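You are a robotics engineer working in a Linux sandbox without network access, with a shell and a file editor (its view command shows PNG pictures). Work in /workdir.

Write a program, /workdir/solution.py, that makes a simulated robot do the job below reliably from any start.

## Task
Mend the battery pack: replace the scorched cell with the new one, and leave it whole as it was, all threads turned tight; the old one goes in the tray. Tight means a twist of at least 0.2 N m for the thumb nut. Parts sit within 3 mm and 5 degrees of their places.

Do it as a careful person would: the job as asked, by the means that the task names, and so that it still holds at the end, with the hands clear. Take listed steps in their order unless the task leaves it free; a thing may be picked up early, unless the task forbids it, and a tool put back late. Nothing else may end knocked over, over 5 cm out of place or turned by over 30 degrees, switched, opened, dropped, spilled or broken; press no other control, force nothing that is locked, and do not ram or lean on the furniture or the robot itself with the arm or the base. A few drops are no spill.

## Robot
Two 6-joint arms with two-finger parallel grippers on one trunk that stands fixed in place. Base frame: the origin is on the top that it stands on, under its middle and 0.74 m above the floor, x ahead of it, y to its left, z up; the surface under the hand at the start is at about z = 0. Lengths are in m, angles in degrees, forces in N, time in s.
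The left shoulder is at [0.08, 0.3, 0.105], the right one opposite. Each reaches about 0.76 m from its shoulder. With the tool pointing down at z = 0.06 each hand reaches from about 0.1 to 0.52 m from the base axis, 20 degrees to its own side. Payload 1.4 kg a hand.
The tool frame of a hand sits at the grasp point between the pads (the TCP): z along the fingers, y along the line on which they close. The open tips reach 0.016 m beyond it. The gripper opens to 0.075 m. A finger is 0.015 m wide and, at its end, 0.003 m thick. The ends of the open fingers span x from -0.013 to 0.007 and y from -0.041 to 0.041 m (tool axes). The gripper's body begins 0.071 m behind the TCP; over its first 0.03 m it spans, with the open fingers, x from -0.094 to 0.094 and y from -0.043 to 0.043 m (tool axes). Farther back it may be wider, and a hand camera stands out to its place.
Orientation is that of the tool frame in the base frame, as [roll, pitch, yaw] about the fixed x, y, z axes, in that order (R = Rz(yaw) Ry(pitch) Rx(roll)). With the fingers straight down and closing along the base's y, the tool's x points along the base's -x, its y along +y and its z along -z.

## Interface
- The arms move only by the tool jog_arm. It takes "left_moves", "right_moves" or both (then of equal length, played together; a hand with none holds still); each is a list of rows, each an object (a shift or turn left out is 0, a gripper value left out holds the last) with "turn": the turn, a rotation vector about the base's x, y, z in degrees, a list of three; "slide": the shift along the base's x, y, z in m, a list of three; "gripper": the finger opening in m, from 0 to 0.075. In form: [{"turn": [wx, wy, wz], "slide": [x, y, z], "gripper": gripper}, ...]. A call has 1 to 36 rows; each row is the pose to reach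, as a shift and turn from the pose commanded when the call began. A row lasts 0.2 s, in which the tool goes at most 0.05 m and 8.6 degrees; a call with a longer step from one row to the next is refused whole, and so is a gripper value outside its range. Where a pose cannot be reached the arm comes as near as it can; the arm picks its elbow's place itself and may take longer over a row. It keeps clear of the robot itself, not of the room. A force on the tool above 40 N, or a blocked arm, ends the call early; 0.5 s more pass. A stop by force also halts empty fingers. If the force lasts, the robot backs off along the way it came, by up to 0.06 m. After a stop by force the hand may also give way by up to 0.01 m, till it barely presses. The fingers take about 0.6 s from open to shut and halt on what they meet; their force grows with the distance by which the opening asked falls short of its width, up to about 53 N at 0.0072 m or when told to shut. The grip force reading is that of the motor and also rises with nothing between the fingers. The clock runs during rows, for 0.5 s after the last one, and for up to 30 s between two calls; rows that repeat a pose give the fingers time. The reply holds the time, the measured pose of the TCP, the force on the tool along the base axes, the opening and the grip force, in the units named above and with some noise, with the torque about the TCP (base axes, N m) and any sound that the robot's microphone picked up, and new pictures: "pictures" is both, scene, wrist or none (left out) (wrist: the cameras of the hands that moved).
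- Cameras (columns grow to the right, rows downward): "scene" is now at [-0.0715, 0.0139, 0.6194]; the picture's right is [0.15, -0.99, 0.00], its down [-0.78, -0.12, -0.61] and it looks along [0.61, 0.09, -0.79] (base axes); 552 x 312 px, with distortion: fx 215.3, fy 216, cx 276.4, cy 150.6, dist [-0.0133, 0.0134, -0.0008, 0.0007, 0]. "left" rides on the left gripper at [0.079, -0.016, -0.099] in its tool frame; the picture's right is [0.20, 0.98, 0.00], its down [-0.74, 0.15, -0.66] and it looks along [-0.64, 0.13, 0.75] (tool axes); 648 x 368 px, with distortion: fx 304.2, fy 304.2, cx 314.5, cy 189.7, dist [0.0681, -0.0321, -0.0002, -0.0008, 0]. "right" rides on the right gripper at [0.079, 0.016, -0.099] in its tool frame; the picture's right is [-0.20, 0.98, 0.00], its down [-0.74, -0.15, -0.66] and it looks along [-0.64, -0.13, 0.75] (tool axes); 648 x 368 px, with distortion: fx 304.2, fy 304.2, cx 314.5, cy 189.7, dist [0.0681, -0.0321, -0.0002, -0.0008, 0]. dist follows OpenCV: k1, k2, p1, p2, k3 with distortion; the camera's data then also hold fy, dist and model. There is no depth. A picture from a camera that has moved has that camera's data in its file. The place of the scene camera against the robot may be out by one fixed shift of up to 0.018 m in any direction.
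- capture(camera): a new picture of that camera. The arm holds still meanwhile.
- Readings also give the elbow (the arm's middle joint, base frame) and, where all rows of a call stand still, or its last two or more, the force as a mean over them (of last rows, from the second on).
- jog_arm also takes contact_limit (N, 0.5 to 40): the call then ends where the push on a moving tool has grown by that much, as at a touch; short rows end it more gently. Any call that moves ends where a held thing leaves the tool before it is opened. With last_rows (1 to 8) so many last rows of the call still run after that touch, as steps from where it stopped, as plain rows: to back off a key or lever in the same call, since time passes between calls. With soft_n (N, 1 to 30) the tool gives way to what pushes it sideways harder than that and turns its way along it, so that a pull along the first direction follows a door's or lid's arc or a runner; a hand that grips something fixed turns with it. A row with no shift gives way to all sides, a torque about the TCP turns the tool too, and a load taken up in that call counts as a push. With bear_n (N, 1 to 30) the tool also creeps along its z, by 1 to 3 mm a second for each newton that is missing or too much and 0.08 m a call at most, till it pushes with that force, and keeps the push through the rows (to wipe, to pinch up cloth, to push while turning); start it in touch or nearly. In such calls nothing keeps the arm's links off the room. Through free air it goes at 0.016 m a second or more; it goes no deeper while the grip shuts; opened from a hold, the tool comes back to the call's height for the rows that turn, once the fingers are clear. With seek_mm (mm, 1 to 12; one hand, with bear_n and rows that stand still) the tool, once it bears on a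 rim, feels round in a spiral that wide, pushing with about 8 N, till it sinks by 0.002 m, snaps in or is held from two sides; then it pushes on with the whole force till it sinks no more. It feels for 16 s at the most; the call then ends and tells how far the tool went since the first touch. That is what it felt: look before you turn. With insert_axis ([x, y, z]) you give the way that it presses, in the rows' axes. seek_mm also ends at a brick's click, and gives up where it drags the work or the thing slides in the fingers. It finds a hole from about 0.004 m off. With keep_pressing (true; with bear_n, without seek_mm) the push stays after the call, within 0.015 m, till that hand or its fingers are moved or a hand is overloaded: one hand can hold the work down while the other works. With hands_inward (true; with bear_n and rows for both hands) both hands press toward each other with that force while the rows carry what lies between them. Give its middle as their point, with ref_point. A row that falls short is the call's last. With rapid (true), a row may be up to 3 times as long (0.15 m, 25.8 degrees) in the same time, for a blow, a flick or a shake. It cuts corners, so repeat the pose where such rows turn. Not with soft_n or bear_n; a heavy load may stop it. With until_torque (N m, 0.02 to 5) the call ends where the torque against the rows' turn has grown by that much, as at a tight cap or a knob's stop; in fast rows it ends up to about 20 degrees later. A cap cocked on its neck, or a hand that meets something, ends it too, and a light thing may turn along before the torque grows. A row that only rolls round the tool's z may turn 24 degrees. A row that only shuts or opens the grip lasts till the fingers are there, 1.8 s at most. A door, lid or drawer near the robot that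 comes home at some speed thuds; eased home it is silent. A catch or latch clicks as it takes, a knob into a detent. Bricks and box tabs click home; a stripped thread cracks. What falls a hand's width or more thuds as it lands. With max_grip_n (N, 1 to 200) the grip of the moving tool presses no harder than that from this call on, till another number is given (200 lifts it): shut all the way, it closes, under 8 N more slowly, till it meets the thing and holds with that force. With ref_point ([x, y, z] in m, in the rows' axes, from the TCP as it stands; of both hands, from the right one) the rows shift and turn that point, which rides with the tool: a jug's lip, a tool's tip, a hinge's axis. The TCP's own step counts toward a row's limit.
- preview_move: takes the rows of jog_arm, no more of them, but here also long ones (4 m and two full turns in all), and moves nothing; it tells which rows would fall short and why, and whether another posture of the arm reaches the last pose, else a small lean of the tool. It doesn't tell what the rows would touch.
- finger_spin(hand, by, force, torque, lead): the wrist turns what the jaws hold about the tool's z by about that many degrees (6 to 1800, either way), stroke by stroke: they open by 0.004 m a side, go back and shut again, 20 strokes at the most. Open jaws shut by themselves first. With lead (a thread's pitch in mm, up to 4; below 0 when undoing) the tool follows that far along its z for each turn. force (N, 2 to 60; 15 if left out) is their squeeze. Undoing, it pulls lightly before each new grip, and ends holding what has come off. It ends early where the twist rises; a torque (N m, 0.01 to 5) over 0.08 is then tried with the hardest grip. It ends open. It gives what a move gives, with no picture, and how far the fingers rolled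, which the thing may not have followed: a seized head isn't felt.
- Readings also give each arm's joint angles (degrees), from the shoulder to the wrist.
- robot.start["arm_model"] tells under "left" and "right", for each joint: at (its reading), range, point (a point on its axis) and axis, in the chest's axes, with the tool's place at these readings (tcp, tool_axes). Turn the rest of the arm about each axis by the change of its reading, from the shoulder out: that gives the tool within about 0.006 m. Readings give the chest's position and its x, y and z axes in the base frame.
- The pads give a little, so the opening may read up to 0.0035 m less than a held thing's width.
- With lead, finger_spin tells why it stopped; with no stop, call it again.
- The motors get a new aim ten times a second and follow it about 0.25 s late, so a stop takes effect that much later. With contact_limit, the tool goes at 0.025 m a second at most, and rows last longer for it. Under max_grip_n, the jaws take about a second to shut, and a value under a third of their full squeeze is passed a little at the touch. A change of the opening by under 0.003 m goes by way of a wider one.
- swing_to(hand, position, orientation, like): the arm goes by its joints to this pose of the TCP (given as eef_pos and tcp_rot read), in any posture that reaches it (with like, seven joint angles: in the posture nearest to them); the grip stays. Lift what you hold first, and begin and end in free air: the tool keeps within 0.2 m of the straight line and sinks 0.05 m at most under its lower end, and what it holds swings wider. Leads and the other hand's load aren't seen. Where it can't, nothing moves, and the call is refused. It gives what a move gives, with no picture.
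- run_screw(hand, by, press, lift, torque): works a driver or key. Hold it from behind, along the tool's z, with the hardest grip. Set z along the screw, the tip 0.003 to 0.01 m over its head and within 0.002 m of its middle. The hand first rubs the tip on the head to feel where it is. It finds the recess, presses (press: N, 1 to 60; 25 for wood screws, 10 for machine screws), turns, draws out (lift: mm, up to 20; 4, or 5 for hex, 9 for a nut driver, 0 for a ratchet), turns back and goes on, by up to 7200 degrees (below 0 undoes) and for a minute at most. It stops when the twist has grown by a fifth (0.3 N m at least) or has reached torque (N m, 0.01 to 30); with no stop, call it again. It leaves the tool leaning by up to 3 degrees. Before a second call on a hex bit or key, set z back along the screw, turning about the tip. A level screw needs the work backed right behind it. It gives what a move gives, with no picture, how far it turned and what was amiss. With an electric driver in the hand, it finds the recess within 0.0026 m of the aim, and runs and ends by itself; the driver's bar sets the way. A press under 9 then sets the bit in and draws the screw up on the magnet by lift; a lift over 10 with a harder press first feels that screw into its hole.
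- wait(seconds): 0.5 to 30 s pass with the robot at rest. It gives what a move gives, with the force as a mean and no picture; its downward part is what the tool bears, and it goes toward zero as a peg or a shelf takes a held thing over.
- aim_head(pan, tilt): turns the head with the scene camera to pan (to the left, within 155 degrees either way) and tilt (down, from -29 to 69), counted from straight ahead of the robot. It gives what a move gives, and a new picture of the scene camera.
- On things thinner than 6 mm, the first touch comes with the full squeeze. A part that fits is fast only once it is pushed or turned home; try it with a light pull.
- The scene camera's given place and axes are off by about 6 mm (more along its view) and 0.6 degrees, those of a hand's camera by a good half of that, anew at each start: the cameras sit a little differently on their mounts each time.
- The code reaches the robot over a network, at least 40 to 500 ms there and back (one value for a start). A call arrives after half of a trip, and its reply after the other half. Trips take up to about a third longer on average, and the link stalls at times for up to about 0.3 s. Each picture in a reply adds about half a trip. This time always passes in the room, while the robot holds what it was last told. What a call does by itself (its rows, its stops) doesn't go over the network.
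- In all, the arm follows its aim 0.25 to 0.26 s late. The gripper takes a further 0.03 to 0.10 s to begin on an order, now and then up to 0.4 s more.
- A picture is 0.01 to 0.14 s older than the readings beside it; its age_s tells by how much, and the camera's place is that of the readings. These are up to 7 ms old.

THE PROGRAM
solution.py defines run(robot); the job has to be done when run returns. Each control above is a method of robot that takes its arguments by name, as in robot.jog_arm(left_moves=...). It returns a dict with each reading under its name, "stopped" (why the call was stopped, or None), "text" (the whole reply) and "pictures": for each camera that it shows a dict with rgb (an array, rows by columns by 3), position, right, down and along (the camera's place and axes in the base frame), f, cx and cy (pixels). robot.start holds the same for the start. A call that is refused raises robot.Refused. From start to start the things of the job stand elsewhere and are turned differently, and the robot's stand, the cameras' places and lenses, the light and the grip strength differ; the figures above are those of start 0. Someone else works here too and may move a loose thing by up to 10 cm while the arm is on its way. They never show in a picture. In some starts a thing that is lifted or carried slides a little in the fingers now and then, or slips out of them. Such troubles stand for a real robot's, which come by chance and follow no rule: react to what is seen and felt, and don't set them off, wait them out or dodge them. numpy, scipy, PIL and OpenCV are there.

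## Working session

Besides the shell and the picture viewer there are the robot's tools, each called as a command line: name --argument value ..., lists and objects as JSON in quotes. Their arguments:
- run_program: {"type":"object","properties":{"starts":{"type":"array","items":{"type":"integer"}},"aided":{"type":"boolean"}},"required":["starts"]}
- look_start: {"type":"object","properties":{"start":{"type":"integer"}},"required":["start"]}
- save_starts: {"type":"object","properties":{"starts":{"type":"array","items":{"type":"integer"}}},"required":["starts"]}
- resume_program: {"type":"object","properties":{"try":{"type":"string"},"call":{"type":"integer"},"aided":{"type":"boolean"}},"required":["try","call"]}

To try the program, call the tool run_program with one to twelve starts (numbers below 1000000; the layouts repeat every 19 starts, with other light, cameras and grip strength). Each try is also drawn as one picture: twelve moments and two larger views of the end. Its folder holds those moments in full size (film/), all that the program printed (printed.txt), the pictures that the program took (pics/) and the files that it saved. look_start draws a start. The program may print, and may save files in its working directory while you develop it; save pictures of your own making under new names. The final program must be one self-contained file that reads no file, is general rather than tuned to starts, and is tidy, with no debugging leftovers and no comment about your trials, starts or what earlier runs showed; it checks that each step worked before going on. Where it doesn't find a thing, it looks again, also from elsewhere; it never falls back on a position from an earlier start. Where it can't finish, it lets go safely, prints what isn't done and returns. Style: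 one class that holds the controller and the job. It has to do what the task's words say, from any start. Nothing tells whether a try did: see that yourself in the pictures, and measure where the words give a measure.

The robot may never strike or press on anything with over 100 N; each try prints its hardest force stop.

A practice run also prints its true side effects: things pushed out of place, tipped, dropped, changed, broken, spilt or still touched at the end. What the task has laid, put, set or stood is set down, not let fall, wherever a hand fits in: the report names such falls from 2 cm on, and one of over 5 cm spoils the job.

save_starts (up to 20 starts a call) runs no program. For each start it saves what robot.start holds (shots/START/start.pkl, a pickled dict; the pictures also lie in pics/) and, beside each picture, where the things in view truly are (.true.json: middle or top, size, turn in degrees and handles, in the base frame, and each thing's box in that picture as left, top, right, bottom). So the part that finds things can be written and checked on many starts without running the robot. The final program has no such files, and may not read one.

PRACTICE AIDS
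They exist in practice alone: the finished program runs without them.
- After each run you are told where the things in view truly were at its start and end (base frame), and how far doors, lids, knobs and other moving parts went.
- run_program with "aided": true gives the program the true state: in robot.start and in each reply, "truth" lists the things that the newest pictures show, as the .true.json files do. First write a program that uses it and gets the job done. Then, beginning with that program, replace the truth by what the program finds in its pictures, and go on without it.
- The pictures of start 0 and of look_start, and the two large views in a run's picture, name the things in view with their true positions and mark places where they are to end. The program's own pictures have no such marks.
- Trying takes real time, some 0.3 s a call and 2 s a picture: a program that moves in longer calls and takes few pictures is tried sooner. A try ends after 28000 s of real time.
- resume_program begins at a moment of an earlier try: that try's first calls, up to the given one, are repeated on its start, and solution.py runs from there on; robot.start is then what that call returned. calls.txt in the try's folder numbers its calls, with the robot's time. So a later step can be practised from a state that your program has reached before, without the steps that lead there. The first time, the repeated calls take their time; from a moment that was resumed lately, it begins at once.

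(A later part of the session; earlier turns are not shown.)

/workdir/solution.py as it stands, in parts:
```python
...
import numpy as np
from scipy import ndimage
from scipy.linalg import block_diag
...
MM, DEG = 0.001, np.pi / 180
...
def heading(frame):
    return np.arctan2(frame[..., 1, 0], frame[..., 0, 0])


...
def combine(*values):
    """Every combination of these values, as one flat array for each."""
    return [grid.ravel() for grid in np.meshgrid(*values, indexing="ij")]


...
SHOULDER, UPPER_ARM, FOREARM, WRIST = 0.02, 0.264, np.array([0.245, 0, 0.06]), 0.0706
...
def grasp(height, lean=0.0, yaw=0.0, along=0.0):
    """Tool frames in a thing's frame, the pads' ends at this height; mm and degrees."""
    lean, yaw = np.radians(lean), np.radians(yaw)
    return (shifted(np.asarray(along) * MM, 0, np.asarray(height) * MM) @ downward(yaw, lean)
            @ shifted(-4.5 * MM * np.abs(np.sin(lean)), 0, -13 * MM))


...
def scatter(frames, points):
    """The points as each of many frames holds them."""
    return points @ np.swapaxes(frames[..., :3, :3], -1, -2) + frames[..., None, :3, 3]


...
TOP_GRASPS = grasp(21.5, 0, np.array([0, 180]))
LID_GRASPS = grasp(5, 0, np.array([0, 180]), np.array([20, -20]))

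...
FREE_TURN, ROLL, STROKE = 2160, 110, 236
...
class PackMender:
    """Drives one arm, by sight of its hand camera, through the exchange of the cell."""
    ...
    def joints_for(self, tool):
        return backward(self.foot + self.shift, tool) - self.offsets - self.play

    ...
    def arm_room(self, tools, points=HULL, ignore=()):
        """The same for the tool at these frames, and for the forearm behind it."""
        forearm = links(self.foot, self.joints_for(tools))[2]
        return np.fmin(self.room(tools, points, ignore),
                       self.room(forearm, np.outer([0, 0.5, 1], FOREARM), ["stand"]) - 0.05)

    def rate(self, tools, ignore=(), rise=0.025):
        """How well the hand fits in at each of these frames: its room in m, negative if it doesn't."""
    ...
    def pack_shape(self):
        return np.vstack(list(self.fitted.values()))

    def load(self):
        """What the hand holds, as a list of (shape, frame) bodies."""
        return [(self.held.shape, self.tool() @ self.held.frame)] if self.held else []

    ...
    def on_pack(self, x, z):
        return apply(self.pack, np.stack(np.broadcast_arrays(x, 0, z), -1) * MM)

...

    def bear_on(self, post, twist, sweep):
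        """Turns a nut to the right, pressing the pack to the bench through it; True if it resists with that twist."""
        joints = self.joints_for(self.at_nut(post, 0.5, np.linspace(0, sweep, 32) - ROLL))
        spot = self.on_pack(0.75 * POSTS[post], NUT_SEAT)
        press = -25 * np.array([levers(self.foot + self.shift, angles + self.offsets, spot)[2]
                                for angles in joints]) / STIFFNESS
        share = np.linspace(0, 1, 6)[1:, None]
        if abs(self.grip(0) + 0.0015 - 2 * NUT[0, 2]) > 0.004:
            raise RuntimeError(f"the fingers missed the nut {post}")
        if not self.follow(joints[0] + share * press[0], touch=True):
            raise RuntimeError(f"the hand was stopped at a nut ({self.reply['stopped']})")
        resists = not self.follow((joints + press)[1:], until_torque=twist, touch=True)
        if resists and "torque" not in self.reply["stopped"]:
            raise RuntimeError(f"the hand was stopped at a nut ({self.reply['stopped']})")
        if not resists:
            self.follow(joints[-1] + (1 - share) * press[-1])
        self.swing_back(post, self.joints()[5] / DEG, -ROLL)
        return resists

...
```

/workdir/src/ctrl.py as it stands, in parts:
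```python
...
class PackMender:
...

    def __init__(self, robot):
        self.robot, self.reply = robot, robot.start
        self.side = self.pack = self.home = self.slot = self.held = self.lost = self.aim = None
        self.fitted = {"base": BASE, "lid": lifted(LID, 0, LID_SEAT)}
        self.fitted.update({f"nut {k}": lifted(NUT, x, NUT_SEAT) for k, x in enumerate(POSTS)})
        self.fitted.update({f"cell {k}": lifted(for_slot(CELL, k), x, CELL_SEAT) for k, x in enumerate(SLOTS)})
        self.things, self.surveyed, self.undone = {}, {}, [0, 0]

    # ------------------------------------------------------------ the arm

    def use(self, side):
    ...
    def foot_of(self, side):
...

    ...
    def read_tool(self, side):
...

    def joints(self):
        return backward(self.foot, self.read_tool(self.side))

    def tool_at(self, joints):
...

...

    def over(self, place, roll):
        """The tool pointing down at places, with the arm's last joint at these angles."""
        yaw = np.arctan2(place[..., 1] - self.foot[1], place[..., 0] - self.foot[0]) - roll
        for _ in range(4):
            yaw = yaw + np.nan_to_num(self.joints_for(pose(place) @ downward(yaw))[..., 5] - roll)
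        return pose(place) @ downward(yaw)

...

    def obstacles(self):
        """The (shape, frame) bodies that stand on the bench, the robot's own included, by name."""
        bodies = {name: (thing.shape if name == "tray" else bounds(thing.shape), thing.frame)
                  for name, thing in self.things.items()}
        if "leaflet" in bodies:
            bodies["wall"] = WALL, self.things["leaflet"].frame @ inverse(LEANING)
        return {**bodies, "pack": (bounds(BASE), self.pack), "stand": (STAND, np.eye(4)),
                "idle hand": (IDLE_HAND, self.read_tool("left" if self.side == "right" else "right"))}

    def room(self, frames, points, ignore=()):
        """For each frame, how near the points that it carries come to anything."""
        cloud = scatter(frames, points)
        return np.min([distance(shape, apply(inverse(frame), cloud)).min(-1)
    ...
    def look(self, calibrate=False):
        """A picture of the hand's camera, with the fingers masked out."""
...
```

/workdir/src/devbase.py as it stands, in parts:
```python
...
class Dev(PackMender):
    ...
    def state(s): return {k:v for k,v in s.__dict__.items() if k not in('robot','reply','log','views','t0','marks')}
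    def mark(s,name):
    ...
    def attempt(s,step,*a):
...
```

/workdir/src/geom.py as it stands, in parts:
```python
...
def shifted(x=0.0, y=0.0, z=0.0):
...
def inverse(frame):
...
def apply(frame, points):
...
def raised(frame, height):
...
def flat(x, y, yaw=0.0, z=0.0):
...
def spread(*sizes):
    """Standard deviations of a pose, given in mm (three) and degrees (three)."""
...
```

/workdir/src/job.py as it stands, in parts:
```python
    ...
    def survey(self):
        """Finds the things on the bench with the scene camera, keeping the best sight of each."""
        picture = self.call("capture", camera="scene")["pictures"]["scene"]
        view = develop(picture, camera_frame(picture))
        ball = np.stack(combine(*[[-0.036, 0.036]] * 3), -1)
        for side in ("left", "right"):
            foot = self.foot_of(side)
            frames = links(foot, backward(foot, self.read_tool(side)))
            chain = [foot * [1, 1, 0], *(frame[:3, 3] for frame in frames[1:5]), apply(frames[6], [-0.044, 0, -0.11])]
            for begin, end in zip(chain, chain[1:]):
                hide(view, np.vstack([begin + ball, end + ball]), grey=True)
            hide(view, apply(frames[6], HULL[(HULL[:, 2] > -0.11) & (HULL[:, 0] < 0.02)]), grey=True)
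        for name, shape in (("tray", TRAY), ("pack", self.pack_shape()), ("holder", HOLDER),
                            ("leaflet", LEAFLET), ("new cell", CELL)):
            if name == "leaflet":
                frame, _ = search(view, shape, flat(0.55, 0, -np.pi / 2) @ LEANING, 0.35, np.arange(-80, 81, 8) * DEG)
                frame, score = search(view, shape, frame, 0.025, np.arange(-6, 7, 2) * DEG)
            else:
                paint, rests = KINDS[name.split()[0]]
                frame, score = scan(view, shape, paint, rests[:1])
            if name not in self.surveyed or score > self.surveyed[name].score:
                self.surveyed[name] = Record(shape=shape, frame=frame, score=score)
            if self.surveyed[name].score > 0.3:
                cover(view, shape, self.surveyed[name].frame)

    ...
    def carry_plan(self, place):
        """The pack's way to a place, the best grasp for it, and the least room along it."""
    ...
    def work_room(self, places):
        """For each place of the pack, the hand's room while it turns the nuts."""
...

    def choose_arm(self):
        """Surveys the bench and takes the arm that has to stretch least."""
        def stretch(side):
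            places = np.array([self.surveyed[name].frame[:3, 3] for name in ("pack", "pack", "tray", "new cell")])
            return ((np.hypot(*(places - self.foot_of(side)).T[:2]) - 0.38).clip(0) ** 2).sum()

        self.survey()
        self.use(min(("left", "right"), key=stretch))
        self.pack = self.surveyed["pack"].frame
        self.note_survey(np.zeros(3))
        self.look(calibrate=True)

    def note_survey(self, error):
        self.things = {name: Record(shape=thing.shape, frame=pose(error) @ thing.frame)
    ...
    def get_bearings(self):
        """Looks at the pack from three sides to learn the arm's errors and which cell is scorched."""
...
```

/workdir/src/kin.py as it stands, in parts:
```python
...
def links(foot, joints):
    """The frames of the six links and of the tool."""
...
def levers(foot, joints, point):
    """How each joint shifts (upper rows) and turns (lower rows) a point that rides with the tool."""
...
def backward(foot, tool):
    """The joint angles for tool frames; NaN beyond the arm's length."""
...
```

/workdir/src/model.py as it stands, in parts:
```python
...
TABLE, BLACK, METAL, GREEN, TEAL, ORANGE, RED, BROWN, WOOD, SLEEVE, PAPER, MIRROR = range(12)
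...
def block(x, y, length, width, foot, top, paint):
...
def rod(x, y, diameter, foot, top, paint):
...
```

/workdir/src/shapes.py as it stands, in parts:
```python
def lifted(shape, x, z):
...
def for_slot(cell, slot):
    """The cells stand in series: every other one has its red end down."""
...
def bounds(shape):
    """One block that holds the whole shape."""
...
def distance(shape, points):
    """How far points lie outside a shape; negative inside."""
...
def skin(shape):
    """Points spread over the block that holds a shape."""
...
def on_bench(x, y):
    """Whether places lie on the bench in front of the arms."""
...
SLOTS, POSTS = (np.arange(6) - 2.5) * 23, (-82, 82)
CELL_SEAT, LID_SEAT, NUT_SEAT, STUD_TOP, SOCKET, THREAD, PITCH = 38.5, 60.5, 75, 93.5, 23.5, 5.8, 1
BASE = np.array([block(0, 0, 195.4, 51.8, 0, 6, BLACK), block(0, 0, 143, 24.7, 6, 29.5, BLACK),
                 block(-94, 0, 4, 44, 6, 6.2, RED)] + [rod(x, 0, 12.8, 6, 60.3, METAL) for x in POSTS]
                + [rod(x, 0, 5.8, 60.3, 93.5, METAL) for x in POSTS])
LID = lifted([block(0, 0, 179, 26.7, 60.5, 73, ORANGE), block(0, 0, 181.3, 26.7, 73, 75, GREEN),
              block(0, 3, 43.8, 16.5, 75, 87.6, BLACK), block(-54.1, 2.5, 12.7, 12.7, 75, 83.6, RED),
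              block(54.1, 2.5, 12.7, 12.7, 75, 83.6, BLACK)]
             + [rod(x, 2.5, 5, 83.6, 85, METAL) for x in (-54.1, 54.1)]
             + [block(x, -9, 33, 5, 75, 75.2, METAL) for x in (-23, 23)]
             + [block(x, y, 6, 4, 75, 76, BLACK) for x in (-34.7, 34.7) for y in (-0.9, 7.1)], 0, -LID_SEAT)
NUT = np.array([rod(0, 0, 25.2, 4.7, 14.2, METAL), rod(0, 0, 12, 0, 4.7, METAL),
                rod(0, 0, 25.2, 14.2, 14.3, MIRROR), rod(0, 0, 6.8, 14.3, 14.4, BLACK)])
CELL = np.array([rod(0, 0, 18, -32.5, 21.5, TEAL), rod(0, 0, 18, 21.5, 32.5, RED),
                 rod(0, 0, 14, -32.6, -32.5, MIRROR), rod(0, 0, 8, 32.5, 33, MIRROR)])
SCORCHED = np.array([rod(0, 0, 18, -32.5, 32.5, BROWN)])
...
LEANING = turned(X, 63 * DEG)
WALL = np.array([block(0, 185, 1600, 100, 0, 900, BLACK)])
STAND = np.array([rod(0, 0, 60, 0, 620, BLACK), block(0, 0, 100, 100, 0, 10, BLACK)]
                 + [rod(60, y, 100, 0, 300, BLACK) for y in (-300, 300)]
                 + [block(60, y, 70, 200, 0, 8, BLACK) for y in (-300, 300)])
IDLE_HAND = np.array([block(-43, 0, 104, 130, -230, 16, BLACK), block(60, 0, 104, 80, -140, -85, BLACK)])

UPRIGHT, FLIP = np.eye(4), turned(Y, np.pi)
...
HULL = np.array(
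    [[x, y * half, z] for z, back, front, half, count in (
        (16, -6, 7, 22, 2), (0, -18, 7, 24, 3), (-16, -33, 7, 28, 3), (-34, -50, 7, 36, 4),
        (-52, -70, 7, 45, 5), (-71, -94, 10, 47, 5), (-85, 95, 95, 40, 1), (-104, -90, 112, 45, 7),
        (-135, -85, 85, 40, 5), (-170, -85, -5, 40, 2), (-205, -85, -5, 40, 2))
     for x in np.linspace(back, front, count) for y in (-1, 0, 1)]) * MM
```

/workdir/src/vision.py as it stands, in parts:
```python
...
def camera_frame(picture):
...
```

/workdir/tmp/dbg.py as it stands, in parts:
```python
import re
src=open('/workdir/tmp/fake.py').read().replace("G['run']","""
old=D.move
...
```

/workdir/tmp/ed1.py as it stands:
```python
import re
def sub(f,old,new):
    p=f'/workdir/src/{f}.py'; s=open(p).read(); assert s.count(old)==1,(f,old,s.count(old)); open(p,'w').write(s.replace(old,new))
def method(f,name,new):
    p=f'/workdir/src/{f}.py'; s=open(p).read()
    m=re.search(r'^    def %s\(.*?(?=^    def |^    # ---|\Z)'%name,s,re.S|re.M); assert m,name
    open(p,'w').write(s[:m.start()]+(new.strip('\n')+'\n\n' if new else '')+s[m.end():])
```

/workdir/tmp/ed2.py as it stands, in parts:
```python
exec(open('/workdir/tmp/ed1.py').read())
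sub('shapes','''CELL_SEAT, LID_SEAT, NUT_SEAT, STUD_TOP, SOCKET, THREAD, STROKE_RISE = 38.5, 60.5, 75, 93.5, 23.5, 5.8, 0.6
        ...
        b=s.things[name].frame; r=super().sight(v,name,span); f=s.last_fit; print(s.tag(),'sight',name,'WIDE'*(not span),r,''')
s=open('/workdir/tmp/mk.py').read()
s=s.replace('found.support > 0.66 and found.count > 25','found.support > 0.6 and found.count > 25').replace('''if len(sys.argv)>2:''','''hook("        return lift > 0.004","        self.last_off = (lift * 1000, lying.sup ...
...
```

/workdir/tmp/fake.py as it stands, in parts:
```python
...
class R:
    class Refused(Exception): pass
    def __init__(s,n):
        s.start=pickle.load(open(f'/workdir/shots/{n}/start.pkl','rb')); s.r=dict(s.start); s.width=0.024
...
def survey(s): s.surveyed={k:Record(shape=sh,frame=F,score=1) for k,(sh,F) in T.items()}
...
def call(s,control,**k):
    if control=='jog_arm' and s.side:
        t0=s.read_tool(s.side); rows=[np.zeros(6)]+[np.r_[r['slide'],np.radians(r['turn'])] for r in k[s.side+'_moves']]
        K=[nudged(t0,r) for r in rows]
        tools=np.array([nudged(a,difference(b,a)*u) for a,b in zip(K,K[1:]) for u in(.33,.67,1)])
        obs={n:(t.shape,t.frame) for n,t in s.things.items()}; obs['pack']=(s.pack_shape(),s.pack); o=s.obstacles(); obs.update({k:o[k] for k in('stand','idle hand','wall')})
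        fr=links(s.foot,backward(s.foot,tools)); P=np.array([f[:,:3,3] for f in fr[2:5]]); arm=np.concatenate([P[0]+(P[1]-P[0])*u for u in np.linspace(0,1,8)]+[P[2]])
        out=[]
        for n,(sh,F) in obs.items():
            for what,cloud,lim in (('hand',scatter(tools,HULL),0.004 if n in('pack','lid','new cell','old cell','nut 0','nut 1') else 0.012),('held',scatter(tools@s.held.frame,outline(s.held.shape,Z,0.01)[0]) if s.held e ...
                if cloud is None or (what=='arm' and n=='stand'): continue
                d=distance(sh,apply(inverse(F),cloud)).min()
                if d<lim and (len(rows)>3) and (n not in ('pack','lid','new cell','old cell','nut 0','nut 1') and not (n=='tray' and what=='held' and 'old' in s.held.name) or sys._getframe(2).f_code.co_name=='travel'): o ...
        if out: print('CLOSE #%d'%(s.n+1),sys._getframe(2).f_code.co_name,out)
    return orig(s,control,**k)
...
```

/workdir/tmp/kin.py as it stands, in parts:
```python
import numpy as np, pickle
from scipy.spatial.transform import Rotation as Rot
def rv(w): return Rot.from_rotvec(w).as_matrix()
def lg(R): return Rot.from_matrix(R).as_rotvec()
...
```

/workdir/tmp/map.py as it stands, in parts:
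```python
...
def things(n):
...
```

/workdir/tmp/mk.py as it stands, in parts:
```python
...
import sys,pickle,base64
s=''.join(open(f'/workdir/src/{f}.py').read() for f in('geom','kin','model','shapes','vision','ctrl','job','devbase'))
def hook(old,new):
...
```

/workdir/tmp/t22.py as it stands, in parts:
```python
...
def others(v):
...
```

View /workdir/tmp/m.png

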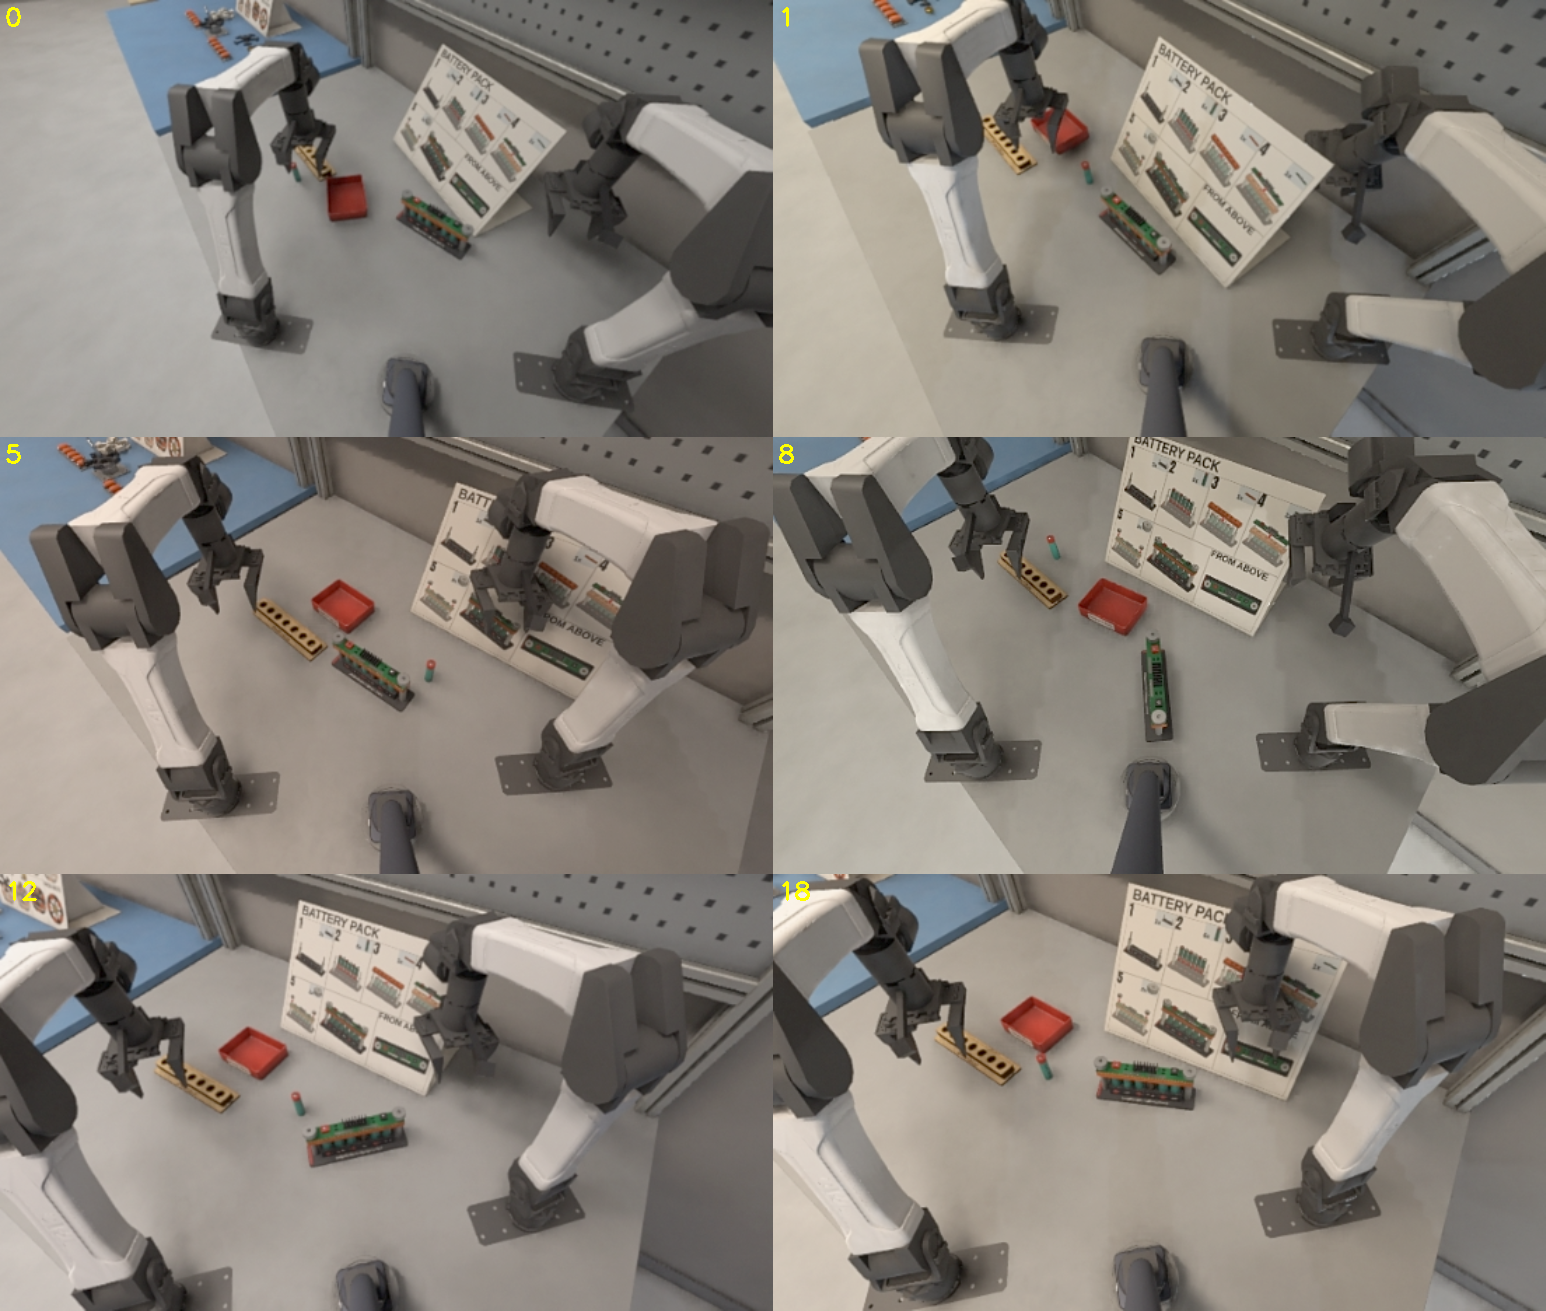

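```bash
cd /workdir; cp -r src tmp/src_old3
python3 - <<'E'
import re
exec(open('/workdir/tmp/ed1.py').read())
for f in ('ctrl','job','devbase'):
    p=f'/workdir/src/{f}.py'; s=open(p).read()
    s=re.sub(r'\b(self|s)\.(side|foot|offsets|play|shift|doubt|mount|mount_doubt|aim)\b',r'\1.arm.\2',s)
    open(p,'w').write(s)
sub('geom','import numpy as np\n','import numpy as np\nfrom contextlib import contextmanager\n')
method('ctrl','__init__','''
    def __init__(self, robot):
        self.robot, self.reply = robot, robot.start
        self.arm, self.other = self.first_guess("left"), self.first_guess("right")
        self.pack = self.home = self.slot = self.held = self.lost = None
        self.fitted = {"base": BASE, "lid": lifted(LID, 0, LID_SEAT)}
        self.fitted.update({f"nut {k}": lifted(NUT, x, NUT_SEAT) for k, x in enumerate(POSTS)})
        self.fitted.update({f"cell {k}": lifted(for_slot(CELL, k), x, CELL_SEAT) for k, x in enumerate(SLOTS)})
        self.things, self.surveyed, self.undone = {}, {}, [0, 0]
''')
method('ctrl','use','''
    def first_guess(self, side):
        """What is known of an arm at the start: no errors yet, and the doubt about them and about the pack."""
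        foot = np.array(self.reply["chest position"]) + [0.06, 0.3 if side == "left" else -0.3, 0]
        tool, ties = self.read_tool(side), np.eye(12)
        ties[6:9, :6] = -levers(foot, backward(foot, tool), tool[:3, 3])[:3]
        sizes = np.r_[np.radians([0.01, 0.8, 0.8, 3, 2, 3]), 0.002, 0.002, 0.002, 0.05, 0.05, 0.5]
        return Record(side=side, foot=foot, rest=backward(foot, tool), aim=None,
                      offsets=np.zeros(6), play=np.zeros(6), shift=np.zeros(3), doubt=ties @ np.diag(sizes ** 2) @ ties.T,
                      mount=inverse(tool) @ camera_frame(self.reply["pictures"][side]),
                      mount_doubt=np.diag(spread(4, 4, 4, 0.4, 0.4, 0.4) ** 2))

    @contextmanager
    def other_arm(self):
        """Within this, the controls drive the arm that otherwise waits."""
        self.arm, self.other = self.other, self.arm
        try:
            yield
        finally:
            self.arm, self.other = self.other, self.arm
''')
method('ctrl','foot_of','')
sub('ctrl','''    def over(self, place, roll):''','''    def bulk(self, joints):
        """The arm's parts in a posture, as (shape, frame) bodies by name."""
        frames = links(self.arm.foot + self.arm.shift, joints + self.arm.offsets)
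        return {name: (shape, frames[link]) for name, (shape, link) in ARM_PARTS.items()}

    def over(self, place, roll):''')
method('ctrl','obstacles','''
    def obstacles(self):
        """The (shape, frame) bodies that stand on the bench, the robot's own included, by name."""
        bodies = {name: (thing.shape if name == "tray" else bounds(thing.shape), thing.frame)
                  for name, thing in self.things.items()}
        if "leaflet" in bodies:
            foot = self.things["leaflet"].frame @ inverse(LEANING)
            behind = apply(inverse(foot) @ self.tool_at(self.arm.rest), HULL)[:, 1].max()
            bodies["wall"] = WALL, foot @ shifted(y=max(0.135, behind + 0.015))
        with self.other_arm():
            return {**bodies, **self.bulk(self.joints()), "pack": (bounds(BASE), self.pack), "stand": (STAND, np.eye(4))}
''')
sub('shapes','WALL = np.array([block(0, 185, 1600','WALL = np.array([block(0, 50, 1600')
sub('shapes','''IDLE_HAND = np.array([block(-43, 0, 104, 130, -230, 16, BLACK), block(60, 0, 104, 80, -140, -85, BLACK)])
''','''ARM_PARTS = {"upper arm": (np.array([rod(0, 0, 100, 0, 264, BLACK)]), 1),
             "forearm": (np.array([block(122, 0, 330, 80, -40, 100, BLACK)]), 2),
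             "hand": (np.array([block(-13, 0, 40, 56, -16, 16, BLACK), block(-31, 0, 78, 86, -52, -16, BLACK),
                                block(-42, 0, 104, 94, -104, -52, BLACK), block(55, 0, 115, 80, -135, -80, BLACK),
                                block(-45, 0, 84, 84, -215, -104, BLACK)]), 6)}
''')
sub('job','''        for side in ("left", "right"):
            foot = self.foot_of(side)
            frames = links(foot, backward(foot, self.read_tool(side)))
            chain = [foot * [1, 1, 0],''','''        for arm in (self.arm, self.other):
            frames = links(arm.foot, backward(arm.foot, self.read_tool(arm.side)))
            chain = [arm.foot * [1, 1, 0],''')
method('job','choose_arm','''
    def choose_arm(self):
        """Surveys the bench and takes the arm that has to stretch least."""
        def stretch(arm):
            places = np.array([self.surveyed[name].frame[:3, 3] for name in ("pack", "pack", "tray", "new cell")])
            return ((np.hypot(*(places - arm.foot).T[:2]) - 0.38).clip(0) ** 2).sum()

        self.survey()
        self.arm, self.other = sorted((self.arm, self.other), key=stretch)
        self.pack = self.surveyed["pack"].frame
        self.note_survey(np.zeros(3))
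        self.look(calibrate=True)
''')
s=open('/workdir/tmp/fake.py').read()
s=re.sub(r'\bs\.(side|foot)\b',r's.arm.\1',s).replace("('stand','idle hand','wall')","('stand','hand','forearm','upper arm','wall')")
open('/workdir/tmp/fake.py','w').write(s)
s=open('/workdir/tmp/mk.py').read().replace("s.side","s.arm.side"); open('/workdir/tmp/mk.py','w').write(s)
E
cat > tmp/e11.py <<'E'
def job(s):
    s.choose_arm(); s.get_bearings(); s.attempt(s.bring_pack_near)
    s.things.pop('new cell'); s.things['old cell']=Record(shape=SCORCHED,frame=raised(s.things['tray'].frame,0.0365))
    with s.other_arm():
        t=s.tool(); o=s.obstacles()
        print('REST',{k:round(1000*distance(sh,apply(inverse(F)@t,HULL)).min()) for k,(sh,F) in o.items() if k in('leaflet','wall')}, round(1000*apply(inverse(s.things['leaflet'].frame@inverse(LEANING))@t,HULL)[:,1].max()))
    s.mark('near'); pickle.dump(s.state(),open('/workdir/tmp/fk/near%s.pkl'%__import__('sys').argv[1],'wb'))
E
python3 tmp/mk.py tmp/e11.py; for n in $(seq 0 18); do echo -n "$n "; python3 tmp/fake.py $n | grep -E "REST|Error|Trying"; done
```

```text
0 REST {'leaflet': 36, 'wall': 15} 200
1 REST {'leaflet': 38, 'wall': 15} 308
2 REST {'leaflet': 225, 'wall': 67} 68
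3 REST {'leaflet': 271, 'wall': 115} 20
4 REST {'leaflet': 39, 'wall': 15} 142
5 REST {'leaflet': 14, 'wall': 50} 85
6 REST {'leaflet': 176, 'wall': 15} 204
7 REST {'leaflet': 74, 'wall': 15} 149
8 REST {'leaflet': 56, 'wall': 36} 99
9 REST {'leaflet': 126, 'wall': 15} 121
10 REST {'leaflet': 59, 'wall': 15} 148
11 REST {'leaflet': 95, 'wall': 15} 148
12 REST {'leaflet': 26, 'wall': 34} 101
13 REST {'leaflet': 128, 'wall': 15} 238
14 REST {'leaflet': 160, 'wall': 15} 234
15 REST {'leaflet': 162, 'wall': 15} 176
16 REST {'leaflet': 199, 'wall': 15} 183
17 REST {'leaflet': 220, 'wall': 132} 3
18 REST {'leaflet': 16, 'wall': 52} 83
```

```bash
cd /workdir; python3 - <<'E'
exec(open('/workdir/tmp/ed1.py').read())
sub('shapes','''LID_GRASPS = grasp(''','''STEADYING_GRASPS = grasp(7.5, *combine(np.arange(0, 46, 15), np.arange(0, 360, 15)))
LID_GRASPS = grasp(''')
sub('job','''    def bear_on(self, post, twist, sweep):''','''    def steadying(self, place, post):
        """For the pack at a place: the other hand's best grasp of the other nut, and the rolls that it leaves free."""
        nuts, rolls = place @ shifted(np.array(POSTS) * MM, 0, NUT_SEAT * MM), np.arange(-ROLL, ROLL + 1, 10)
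        tools = self.over(nuts[post, :3, 3] + np.array([0.024, 0.045])[:, None, None] * Z, rolls * DEG)
        hands = scatter(tools, HULL)
        forearms = scatter(links(self.arm.foot, self.joints_for(tools))[2], FOREARM_POINTS)
        best = Record(score=0)
        with self.other_arm():
            holds = nuts[1 - post] @ STEADYING_GRASPS
            rooms = self.rate(holds, ["pack", *ARM_PARTS], 0.03)
            clear = distance(bounds(self.pack_shape()), scatter(inverse(place) @ holds, HULL[HULL[:, 2] < -0.06]))
            for number in np.flatnonzero((rooms > 0.012) & (clear.min(1) > 0.015)):
                apart = np.min([np.minimum(distance(shape, apply(inverse(frame), hands)).min((0, 2)),
                                           distance(shape, apply(inverse(frame), forearms)).min((0, 2)) - 0.05)
                                for shape, frame in self.bulk(self.joints_for(holds[number])).values()], axis=0)
                for first in range(len(rolls) - 6):
                    last = np.arange(first + 6, len(rolls))
                    room = np.minimum(np.minimum.accumulate(apart[first:])[6:] - 0.02, rooms[number])
                    score = room.clip(None, 0.03) * (rolls[last] - rolls[first]) ** 0.5
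                    if score.max() > best.score:
                        best = Record(score=score.max(), grasp=STEADYING_GRASPS[number],
                                      rolls=rolls[[first, last[score.argmax()]]], n=number, room=rooms[number], apart=room[score.argmax()]+0.02)
        return best

    def bear_on(self, post, twist, sweep):''')
sub('ctrl','np.outer([0, 0.5, 1], FOREARM)','FOREARM_POINTS')
sub('shapes','ARM_PARTS = {','FOREARM_POINTS = np.outer([0, 0.5, 1], FOREARM)\nARM_PARTS = {')
E
python3 tmp/mk.py tmp/e11.py
cat > tmp/t32.py <<'E'
import pickle,sys,time
exec(open('/workdir/solution.py').read())
def state(n):
    s=PackMender.__new__(PackMender); s.__dict__.update(pickle.load(open(f'/workdir/tmp/fk/near{n}.pkl','rb'))); s.reply=pickle.load(open(f'/workdir/shots/{n}/start.pkl','rb')); return s
def d(b): return 'none' if not b.score else 'score %.2f lean %d yaw %d rolls %s room %.0f apart %.0f'%(b.score,b.n//24*15,b.n%24*15,b.rolls,b.room*1000,b.apart*1000)
if __name__=='__main__':
  for n in range(19):
    s=state(n); t=time.time()
    print(n,(s.pack[:2,3]*1000).round(),round(heading(s.pack)/DEG),' | '.join(d(s.steadying(s.pack,k)) for k in(0,1)),'%.2f'%(time.time()-t))
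E
python3 tmp/t32.py
```

```text
0 [270.  53.] -120 score 0.22 lean 45 yaw 165 rolls [-30  30] room 40 apart 48 | none 0.18
1 [251.  69.] -133 score 0.17 lean 45 yaw 165 rolls [-20  40] room 22 apart 42 | none 0.13
2 [ 346. -274.] -142 none | score 0.01 lean 45 yaw 90 rolls [10 70] room 40 apart 21 0.02
3 [ 347. -276.] -48 none | score 0.23 lean 45 yaw 300 rolls [-70 -10] room 40 apart 49 0.04
4 [ 366. -246.] -53 none | score 0.23 lean 45 yaw 15 rolls [-70 -10] room 40 apart 50 0.05
5 [277.  43.] -131 score 0.22 lean 45 yaw 150 rolls [-20  40] room 34 apart 49 | none 0.21
6 [ 363. -177.] -54 none | score 0.23 lean 45 yaw 30 rolls [-60   0] room 40 apart 50 0.07
7 [ 394. -230.] -79 none | score 0.21 lean 45 yaw 30 rolls [-50  10] room 40 apart 47 0.04
8 [224.  65.] -133 score 0.20 lean 45 yaw 240 rolls [-30  30] room 40 apart 46 | none 0.13
9 [ 338. -263.] -3 none | score 0.15 lean 45 yaw 285 rolls [-100  -40] room 40 apart 39 0.02
10 [ 300. -205.] -38 none | score 0.23 lean 45 yaw 315 rolls [-60   0] room 40 apart 50 0.03
11 [ 329. -249.] -14 none | score 0.22 lean 45 yaw 315 rolls [-90 -30] room 40 apart 49 0.02
12 [221.  62.] -90 score 0.19 lean 45 yaw 150 rolls [-60   0] room 40 apart 45 | none 0.12
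13 [ 395. -243.] -88 none | score 0.22 lean 45 yaw 15 rolls [-40  20] room 40 apart 49 0.02
14 [ 359. -197.] -51 none | score 0.20 lean 45 yaw 0 rolls [-60   0] room 40 apart 45 0.04
15 [ 303. -221.] -42 none | score 0.23 lean 45 yaw 315 rolls [-60   0] room 40 apart 51 0.04
16 [ 293. -233.] -94 none | score 0.19 lean 45 yaw 330 rolls [-20  40] room 40 apart 44 0.04
17 [ 325. -218.] -141 none | score 0.18 lean 45 yaw 45 rolls [20 80] room 40 apart 43 0.05
18 [252.  63.] -109 score 0.21 lean 45 yaw 195 rolls [-50  10] room 40 apart 47 | none 0.17
```

```bash
cd /workdir; cat > tmp/t33.py <<'E'
exec(open('/workdir/tmp/t32.py').read().split('if __name__')[0])
for n in map(int,sys.argv[1:]):
    s=state(n); t=time.time()
    x,y,turn=combine(*[np.arange(-0.21,0.22,0.03)]*2,np.arange(-105,106,15)*DEG)
    places=flat(x+s.pack[0,3],y+s.pack[1,3],turn+heading(s.pack))
    ends=scatter(places,np.array([[-0.1,0,0],[0.1,0,0]]))
    ok=on_bench(ends[...,0],ends[...,1]).all(1)&(s.room(places,skin(BASE),['pack'])>0.015)
    nuts=scatter(places,np.array([[-0.082,0,0],[0.082,0,0]]))
    r=np.hypot(*(nuts-s.other.foot).transpose(2,0,1)[:2]); ok&=r.max(1)<0.66
    ok[ok]=s.work_room(places[ok])>0.012
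    res=[]
    for i in np.flatnonzero(ok):
        far=int(r[i].argmax()); a=s.steadying(places[i],1-far)
        if a.score>0.05:
            b=s.steadying(places[i],far); res.append((min(a.score,b.score),i,a,b))
    res.sort(key=lambda t:-t[0])
    print(n,'cands',ok.sum(),'good',sum(q[0]>0.12 for q in res),'%.0fs'%(time.time()-t))
    for sc,i,a,b in res[:1]+[q for q in sorted(res,key=lambda q:np.hypot(x[q[1]],y[q[1]])+0.1*abs(turn[q[1]])) if q[0]>0.12][:1]: print('   ',(places[i,:2,3]*1000).round(),round(heading(places[i])/DEG),'move %.0f %.0f %.0f'%(x[i]*1000,y[i]*1000,turn[i]/DEG),r[i].round(2),d(a),'|',d(b),'carry %.0f'%(1000*s.carry_plan(places[i])[1]))
E
(OMP_NUM_THREADS=1 python3 tmp/t33.py 0 1 2 3 4 5 6 7 8 > tmp/a.txt & OMP_NUM_THREADS=1 python3 tmp/t33.py 9 10 11 12 13 14 15 16 17 18 > tmp/b.txt; wait); cat tmp/a.txt tmp/b.txt | sed 's/score //g'
```

```text
0 cands 135 good 12 7s
    [270. 113.] -15 move 0 60 105 [0.45 0.49] 0.21 lean 45 yaw 120 rolls [20 80] room 40 apart 47 | 0.23 lean 45 yaw 60 rolls [30 90] room 37 apart 51 carry 19
    [240.  83.] -165 move -30 30 -45 [0.48 0.38] 0.14 lean 45 yaw 285 rolls [-20  40] room 40 apart 38 | 0.21 lean 45 yaw 240 rolls [ 0 60] room 40 apart 48 carry 23
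1 cands 197 good 0 4s
    [311. 219.] 152 move 60 150 -75 [0.58 0.59] 0.09 lean 45 yaw 270 rolls [-110  -50] room 40 apart 32 | 0.07 lean 45 yaw 270 rolls [-90 -30] room 16 apart 29 carry 28
2 cands 74 good 2 2s
    [ 316. -184.] -172 move -30 90 -30 [0.58 0.53] 0.16 lean 45 yaw 75 rolls [-90 -30] room 40 apart 40 | 0.20 lean 45 yaw 120 rolls [-100  -40] room 40 apart 46 carry 35
    [ 316. -214.] -157 move -30 60 -15 [0.59 0.58] 0.18 lean 45 yaw 60 rolls [ 40 100] room 40 apart 43 | 0.12 lean 45 yaw 105 rolls [ 50 110] room 40 apart 36 carry 40
3 cands 73 good 3 2s
    [ 287. -186.] 12 move -60 90 60 [0.52 0.56] 0.20 lean 45 yaw 240 rolls [-90 -30] room 40 apart 46 | 0.18 lean 45 yaw 285 rolls [-100  -40] room 40 apart 44 carry 36
    [ 317. -186.] 12 move -30 90 60 [0.53 0.58] 0.13 lean 45 yaw 255 rolls [-100  -40] room 40 apart 37 | 0.16 lean 45 yaw 285 rolls [-100  -40] room 40 apart 41 carry 40
4 cands 125 good 12 4s
    [ 276. -156.] 7 move -90 90 60 [0.49 0.54] 0.18 lean 45 yaw 240 rolls [-80 -20] room 35 apart 43 | 0.23 lean 45 yaw 300 rolls [-90 -30] room 40 apart 51 carry 27
    [ 306. -186.] 7 move -60 60 60 [0.52 0.58] 0.14 lean 45 yaw 255 rolls [-90 -30] room 29 apart 38 | 0.21 lean 45 yaw 300 rolls [-100  -40] room 40 apart 47 carry 40
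5 cands 124 good 8 4s
    [247.  73.] -176 move -30 30 -45 [0.46 0.38] 0.19 lean 45 yaw 300 rolls [-10  50] room 40 apart 45 | 0.21 lean 45 yaw 240 rolls [10 70] room 40 apart 48 carry 12
    [247.  73.] -176 move -30 30 -45 [0.46 0.38] 0.19 lean 45 yaw 300 rolls [-10  50] room 40 apart 45 | 0.21 lean 45 yaw 240 rolls [10 70] room 40 apart 48 carry 12
6 cands 84 good 3 2s
    [ 273. -177.] 6 move -90 0 60 [0.5  0.55] 0.20 lean 45 yaw 240 rolls [-80 -20] room 38 apart 45 | 0.21 lean 45 yaw 300 rolls [-90 -30] room 40 apart 48 carry -9
    [ 273. -177.] 6 move -90 0 60 [0.5  0.55] 0.20 lean 45 yaw 240 rolls [-80 -20] room 38 apart 45 | 0.21 lean 45 yaw 300 rolls [-90 -30] room 40 apart 48 carry -9
7 cands 123 good 22 3s
    [ 274. -140.] -169 move -120 90 -90 [0.52 0.47] 0.20 lean 45 yaw 60 rolls [-80 -20] room 28 apart 46 | 0.23 lean 45 yaw 120 rolls [-90 -30] room 40 apart 50 carry 19
    [ 304. -200.] -154 move -90 30 -75 [0.56 0.56] 0.17 lean 45 yaw 60 rolls [ 40 100] room 40 apart 42 | 0.13 lean 45 yaw 105 rolls [ 50 110] room 40 apart 37 carry 40
8 cands 132 good 5 3s
    [224. 125.] 167 move 0 60 -60 [0.47 0.45] 0.20 lean 45 yaw 315 rolls [10 70] room 40 apart 46 | 0.19 lean 45 yaw 210 rolls [20 80] room 24 apart 44 carry 9
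    [224. 125.] -178 move 0 60 -45 [0.49 0.43] 0.16 lean 45 yaw 300 rolls [-10  50] room 38 apart 40 | 0.14 lean 45 yaw 180 rolls [20 90] room 22 apart 36 carry 16
9 cands 108 good 7 4s
    [ 278. -143.] 12 move -60 120 15 [0.48 0.52] 0.19 lean 45 yaw 240 rolls [-80 -20] room 40 apart 45 | 0.21 lean 45 yaw 300 rolls [-90 -30] room 40 apart 47 carry 12
    [ 308. -203.] 12 move -30 60 15 [0.55 0.59] 0.15 lean 45 yaw 255 rolls [-100  -40] room 35 apart 40 | 0.14 lean 45 yaw 285 rolls [-110  -40] room 40 apart 36 carry 40
10 cands 160 good 8 6s
    [ 240. -115.] 22 move -60 90 60 [0.46 0.46] 0.20 lean 45 yaw 240 rolls [-80 -20] room 40 apart 46 | 0.16 lean 45 yaw 300 rolls [-100  -30] room 28 apart 39 carry 24
    [ 300. -205.] 7 move 0 0 45 [0.54 0.59] 0.15 lean 45 yaw 255 rolls [-90 -30] room 24 apart 39 | 0.18 lean 45 yaw 285 rolls [-100  -40] room 40 apart 44 carry 40
11 cands 84 good 3 2s
    [ 299. -159.] 16 move -30 90 30 [0.51 0.54] 0.18 lean 45 yaw 240 rolls [-90 -30] room 32 apart 43 | 0.16 lean 45 yaw 285 rolls [-100  -40] room 40 apart 41 carry 12
    [ 269. -159.] 1 move -60 90 15 [0.48 0.54] 0.13 lean 45 yaw 255 rolls [-70 -10] room 18 apart 36 | 0.23 lean 45 yaw 315 rolls [-80 -20] room 40 apart 52 carry 23
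12 cands 225 good 28 9s
    [251. 122.] -15 move 30 60 75 [0.46 0.48] 0.22 lean 45 yaw 135 rolls [20 80] room 40 apart 49 | 0.23 lean 45 yaw 60 rolls [30 90] room 33 apart 49 carry 40
    [191.  92.] -30 move -30 30 60 [0.44 0.4 ] 0.13 lean 45 yaw 45 rolls [20 90] room 23 apart 35 | 0.23 lean 45 yaw 135 rolls [20 80] room 40 apart 49 carry 36
13 cands 114 good 8 3s
    [ 275. -153.] -163 move -120 90 -75 [0.52 0.5 ] 0.17 lean 45 yaw 60 rolls [-90 -30] room 22 apart 42 | 0.16 lean 45 yaw 105 rolls [-100  -40] room 40 apart 41 carry 28
    [ 305. -213.] -163 move -90 30 -75 [0.59 0.56] 0.16 lean 45 yaw 75 rolls [ 50 110] room 40 apart 40 | 0.14 lean 45 yaw 120 rolls [ 50 110] room 40 apart 38 carry 40
14 cands 106 good 6 2s
    [ 269. -167.] 9 move -90 30 60 [0.5  0.54] 0.18 lean 45 yaw 240 rolls [-80 -20] room 23 apart 43 | 0.21 lean 45 yaw 300 rolls [-90 -30] room 40 apart 47 carry 13
    [ 299. -197.] 9 move -60 0 60 [0.53 0.58] 0.14 lean 45 yaw 255 rolls [-90 -30] room 23 apart 39 | 0.18 lean 45 yaw 285 rolls [-100  -40] room 40 apart 43 carry 23
15 cands 39 good 0 1s
16 cands 122 good 13 3s
    [ 293. -173.] -169 move 0 60 -75 [0.55 0.51] 0.21 lean 45 yaw 60 rolls [-90 -30] room 40 apart 47 | 0.18 lean 45 yaw 120 rolls [-100  -40] room 40 apart 44 carry 34
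    [ 293. -173.] -154 move 0 60 -60 [0.53 0.53] 0.23 lean 45 yaw 45 rolls [-110  -50] room 40 apart 49 | 0.14 lean 45 yaw 120 rolls [ 50 110] room 40 apart 38 carry 32
17 cands 307 good 16 8s
    [265. -98.] -171 move -60 120 -30 [0.48 0.43] 0.21 lean 45 yaw 60 rolls [-70 -10] room 40 apart 47 | 0.19 lean 45 yaw 135 rolls [-80 -20] room 25 apart 45 carry 40
    [ 295. -188.] -156 move -30 30 -15 [0.55 0.55] 0.23 lean 45 yaw 60 rolls [-110  -50] room 40 apart 51 | 0.15 lean 45 yaw 120 rolls [ 50 110] room 40 apart 39 carry 40
18 cands 218 good 29 9s
    [282. 123.] 176 move 30 60 -75 [0.52 0.45] 0.20 lean 45 yaw 300 rolls [10 70] room 40 apart 46 | 0.23 lean 45 yaw 210 rolls [20 80] room 40 apart 52 carry 20
    [282.  93.] -169 move 30 30 -60 [0.51 0.4 ] 0.14 lean 45 yaw 285 rolls [-10  50] room 40 apart 38 | 0.22 lean 45 yaw 240 rolls [10 70] room 40 apart 48 carry 20
```

```bash
cd /workdir; python3 - <<'E'
exec(open('/workdir/tmp/ed1.py').read())
sub('shapes','''STEADYING_GRASPS = grasp(7.5, *combine(np.arange(0, 46, 15), np.arange(0, 360, 15)))
''','')
method('job','steadying','''
    def wrenching_ways(self, place, post):
        """The strokes, as (lean, yaw) grasps, that this arm has room for at a nut of the pack at a place."""
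        lean, yaw = combine(np.arange(0, 41, 10), np.arange(0, 360, 15))
        tools = place @ shifted(POSTS[post] * MM, 0, NUT_SEAT * MM) @ grasp(7, lean, yaw)
        over_pack = distance(bounds(self.pack_shape()), scatter(inverse(place) @ tools, HULL[HULL[:, 2] < -0.06]))
        rooms = np.minimum(self.rate(tools, ["pack", *ARM_PARTS]), over_pack.min(1))
        members = np.argmax((lean[:, None, None] == lean) & ((yaw[:, None] - WRENCH_STROKE)[..., None] % 360 == yaw), -1)
        ways = []
        for number in np.flatnonzero(rooms[members].min(1) > 0.01):
            stroke = tools[members[number, ::2]]
            joints = self.joints_for(stroke)
            ways.append(Record(post=post, lean=lean[number], yaw=yaw[number], room=rooms[members[number]].min(),
                               hand=scatter(stroke, HULL), bulk=self.bulk(joints),
                               forearm=scatter(links(self.arm.foot, joints)[2], FOREARM_POINTS)))
        return ways

    def wrenching_plan(self, place):
        """A nut and a stroke for each hand, such that both have most room at once, and that room."""
        def score(own, others):
            def apart(points):
                return min(distance(shape, scatter(inverse(frames), points.reshape(-1, 3))).min()
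                           for shape, frames in others.bulk.values())

            room = min(own.room, others.room, 0.03, apart(own.hand) - 0.015, apart(own.forearm) - 0.065)
            own.apart=apart(own.hand)
            return room - 1e-4 * (own.lean + others.lean)

        pairs = []
        for post in (0, 1):
            ways = self.wrenching_ways(place, post)
            with self.other_arm():
                pairs += product(ways, self.wrenching_ways(place, 1 - post))
        scores = [score(*pair) for pair in pairs]
        return (pairs[np.argmax(scores)], max(scores), len(pairs)) if pairs else (None, -1, 0)
''')
sub('geom','from scipy import ndimage','from itertools import product\nfrom scipy import ndimage')
sub('shapes','EASE = ','WRENCH_STROKE = np.arange(0, 61, 15)\nEASE = ')
sub('ctrl','''        return {name: (shape, frames[link])''','''        return {name: (shape, frames[link])''')
E
python3 tmp/mk.py tmp/e11.py
cat > tmp/t32.py <<'E'
import pickle,sys,time
exec(open('/workdir/solution.py').read())
def state(n):
    s=PackMender.__new__(PackMender); s.__dict__.update(pickle.load(open(f'/workdir/tmp/fk/near{n}.pkl','rb'))); s.reply=pickle.load(open(f'/workdir/shots/{n}/start.pkl','rb')); return s
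def d(b): return 'none' if b[0] is None else 'score %.0f pairs %d '%(b[1]*1000,b[2])+' | '.join('post %d lean %d yaw %d room %.0f'%(w.post,w.lean,w.yaw,w.room*1000) for w in b[0])
if __name__=='__main__':
  for n in range(19):
    s=state(n); t=time.time(); r=np.hypot(*(s.on_pack(np.array(POSTS),0)-s.other.foot).T[:2])
    print(n,(s.pack[:2,3]*1000).round(),round(heading(s.pack)/DEG),r.round(2),d(s.wrenching_plan(s.pack)),'%.2f'%(time.time()-t))
E
python3 tmp/t32.py
```

```text
0 [270.  53.] -120 [0.49 0.33] score 24 pairs 2708 post 0 lean 20 yaw 120 room 40 | post 1 lean 40 yaw 195 room 36 2.05
1 [251.  69.] -133 [0.49 0.34] score 23 pairs 1416 post 0 lean 40 yaw 75 room 31 | post 1 lean 0 yaw 300 room 34 1.07
2 [ 346. -274.] -142 [0.63 0.66] none 0.08
3 [ 347. -276.] -48 [0.56 0.72] score 22 pairs 88 post 1 lean 0 yaw 120 room 27 | post 0 lean 40 yaw 0 room 40 0.14
4 [ 366. -246.] -53 [0.54 0.71] score 24 pairs 180 post 1 lean 20 yaw 120 room 40 | post 0 lean 40 yaw 45 room 39 0.21
5 [277.  43.] -131 [0.49 0.32] score 24 pairs 2626 post 0 lean 40 yaw 75 room 40 | post 1 lean 10 yaw 300 room 30 1.91
6 [ 363. -177.] -54 [0.48 0.65] score 23 pairs 616 post 1 lean 30 yaw 135 room 40 | post 0 lean 40 yaw 60 room 37 0.55
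7 [ 394. -230.] -79 [0.55 0.7 ] score 24 pairs 141 post 1 lean 20 yaw 120 room 40 | post 0 lean 40 yaw 45 room 40 0.19
8 [224.  65.] -133 [0.48 0.32] score 24 pairs 1846 post 0 lean 40 yaw 75 room 40 | post 1 lean 10 yaw 300 room 40 1.52
9 [ 338. -263.] -3 [0.59 0.67] none 0.07
10 [ 300. -205.] -38 [0.49 0.63] score 23 pairs 598 post 1 lean 30 yaw 135 room 30 | post 0 lean 40 yaw 0 room 40 0.54
11 [ 329. -249.] -14 [0.56 0.67] score 17 pairs 84 post 1 lean 10 yaw 120 room 29 | post 0 lean 40 yaw 330 room 40 0.13
12 [221.  62.] -90 [0.47 0.32] score 23 pairs 2654 post 0 lean 10 yaw 120 room 38 | post 1 lean 40 yaw 180 room 40 2.12
13 [ 395. -243.] -88 [0.57 0.71] score 23 pairs 94 post 1 lean 30 yaw 135 room 40 | post 0 lean 40 yaw 60 room 33 0.16
14 [ 359. -197.] -51 [0.5  0.66] score 24 pairs 484 post 1 lean 20 yaw 120 room 40 | post 0 lean 40 yaw 45 room 40 0.45
15 [ 303. -221.] -42 [0.5  0.65] score 23 pairs 460 post 1 lean 30 yaw 135 room 31 | post 0 lean 40 yaw 0 room 40 0.42
16 [ 293. -233.] -94 [0.51 0.66] score 23 pairs 392 post 1 lean 10 yaw 120 room 40 | post 0 lean 40 yaw 60 room 40 0.39
17 [ 325. -218.] -141 [0.57 0.6 ] score 10 pairs 60 post 1 lean 20 yaw 255 room 20 | post 0 lean 40 yaw 105 room 40 0.12
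18 [252.  63.] -109 [0.49 0.33] score 26 pairs 2758 post 0 lean 40 yaw 60 room 40 | post 1 lean 0 yaw 120 room 39 2.11
```

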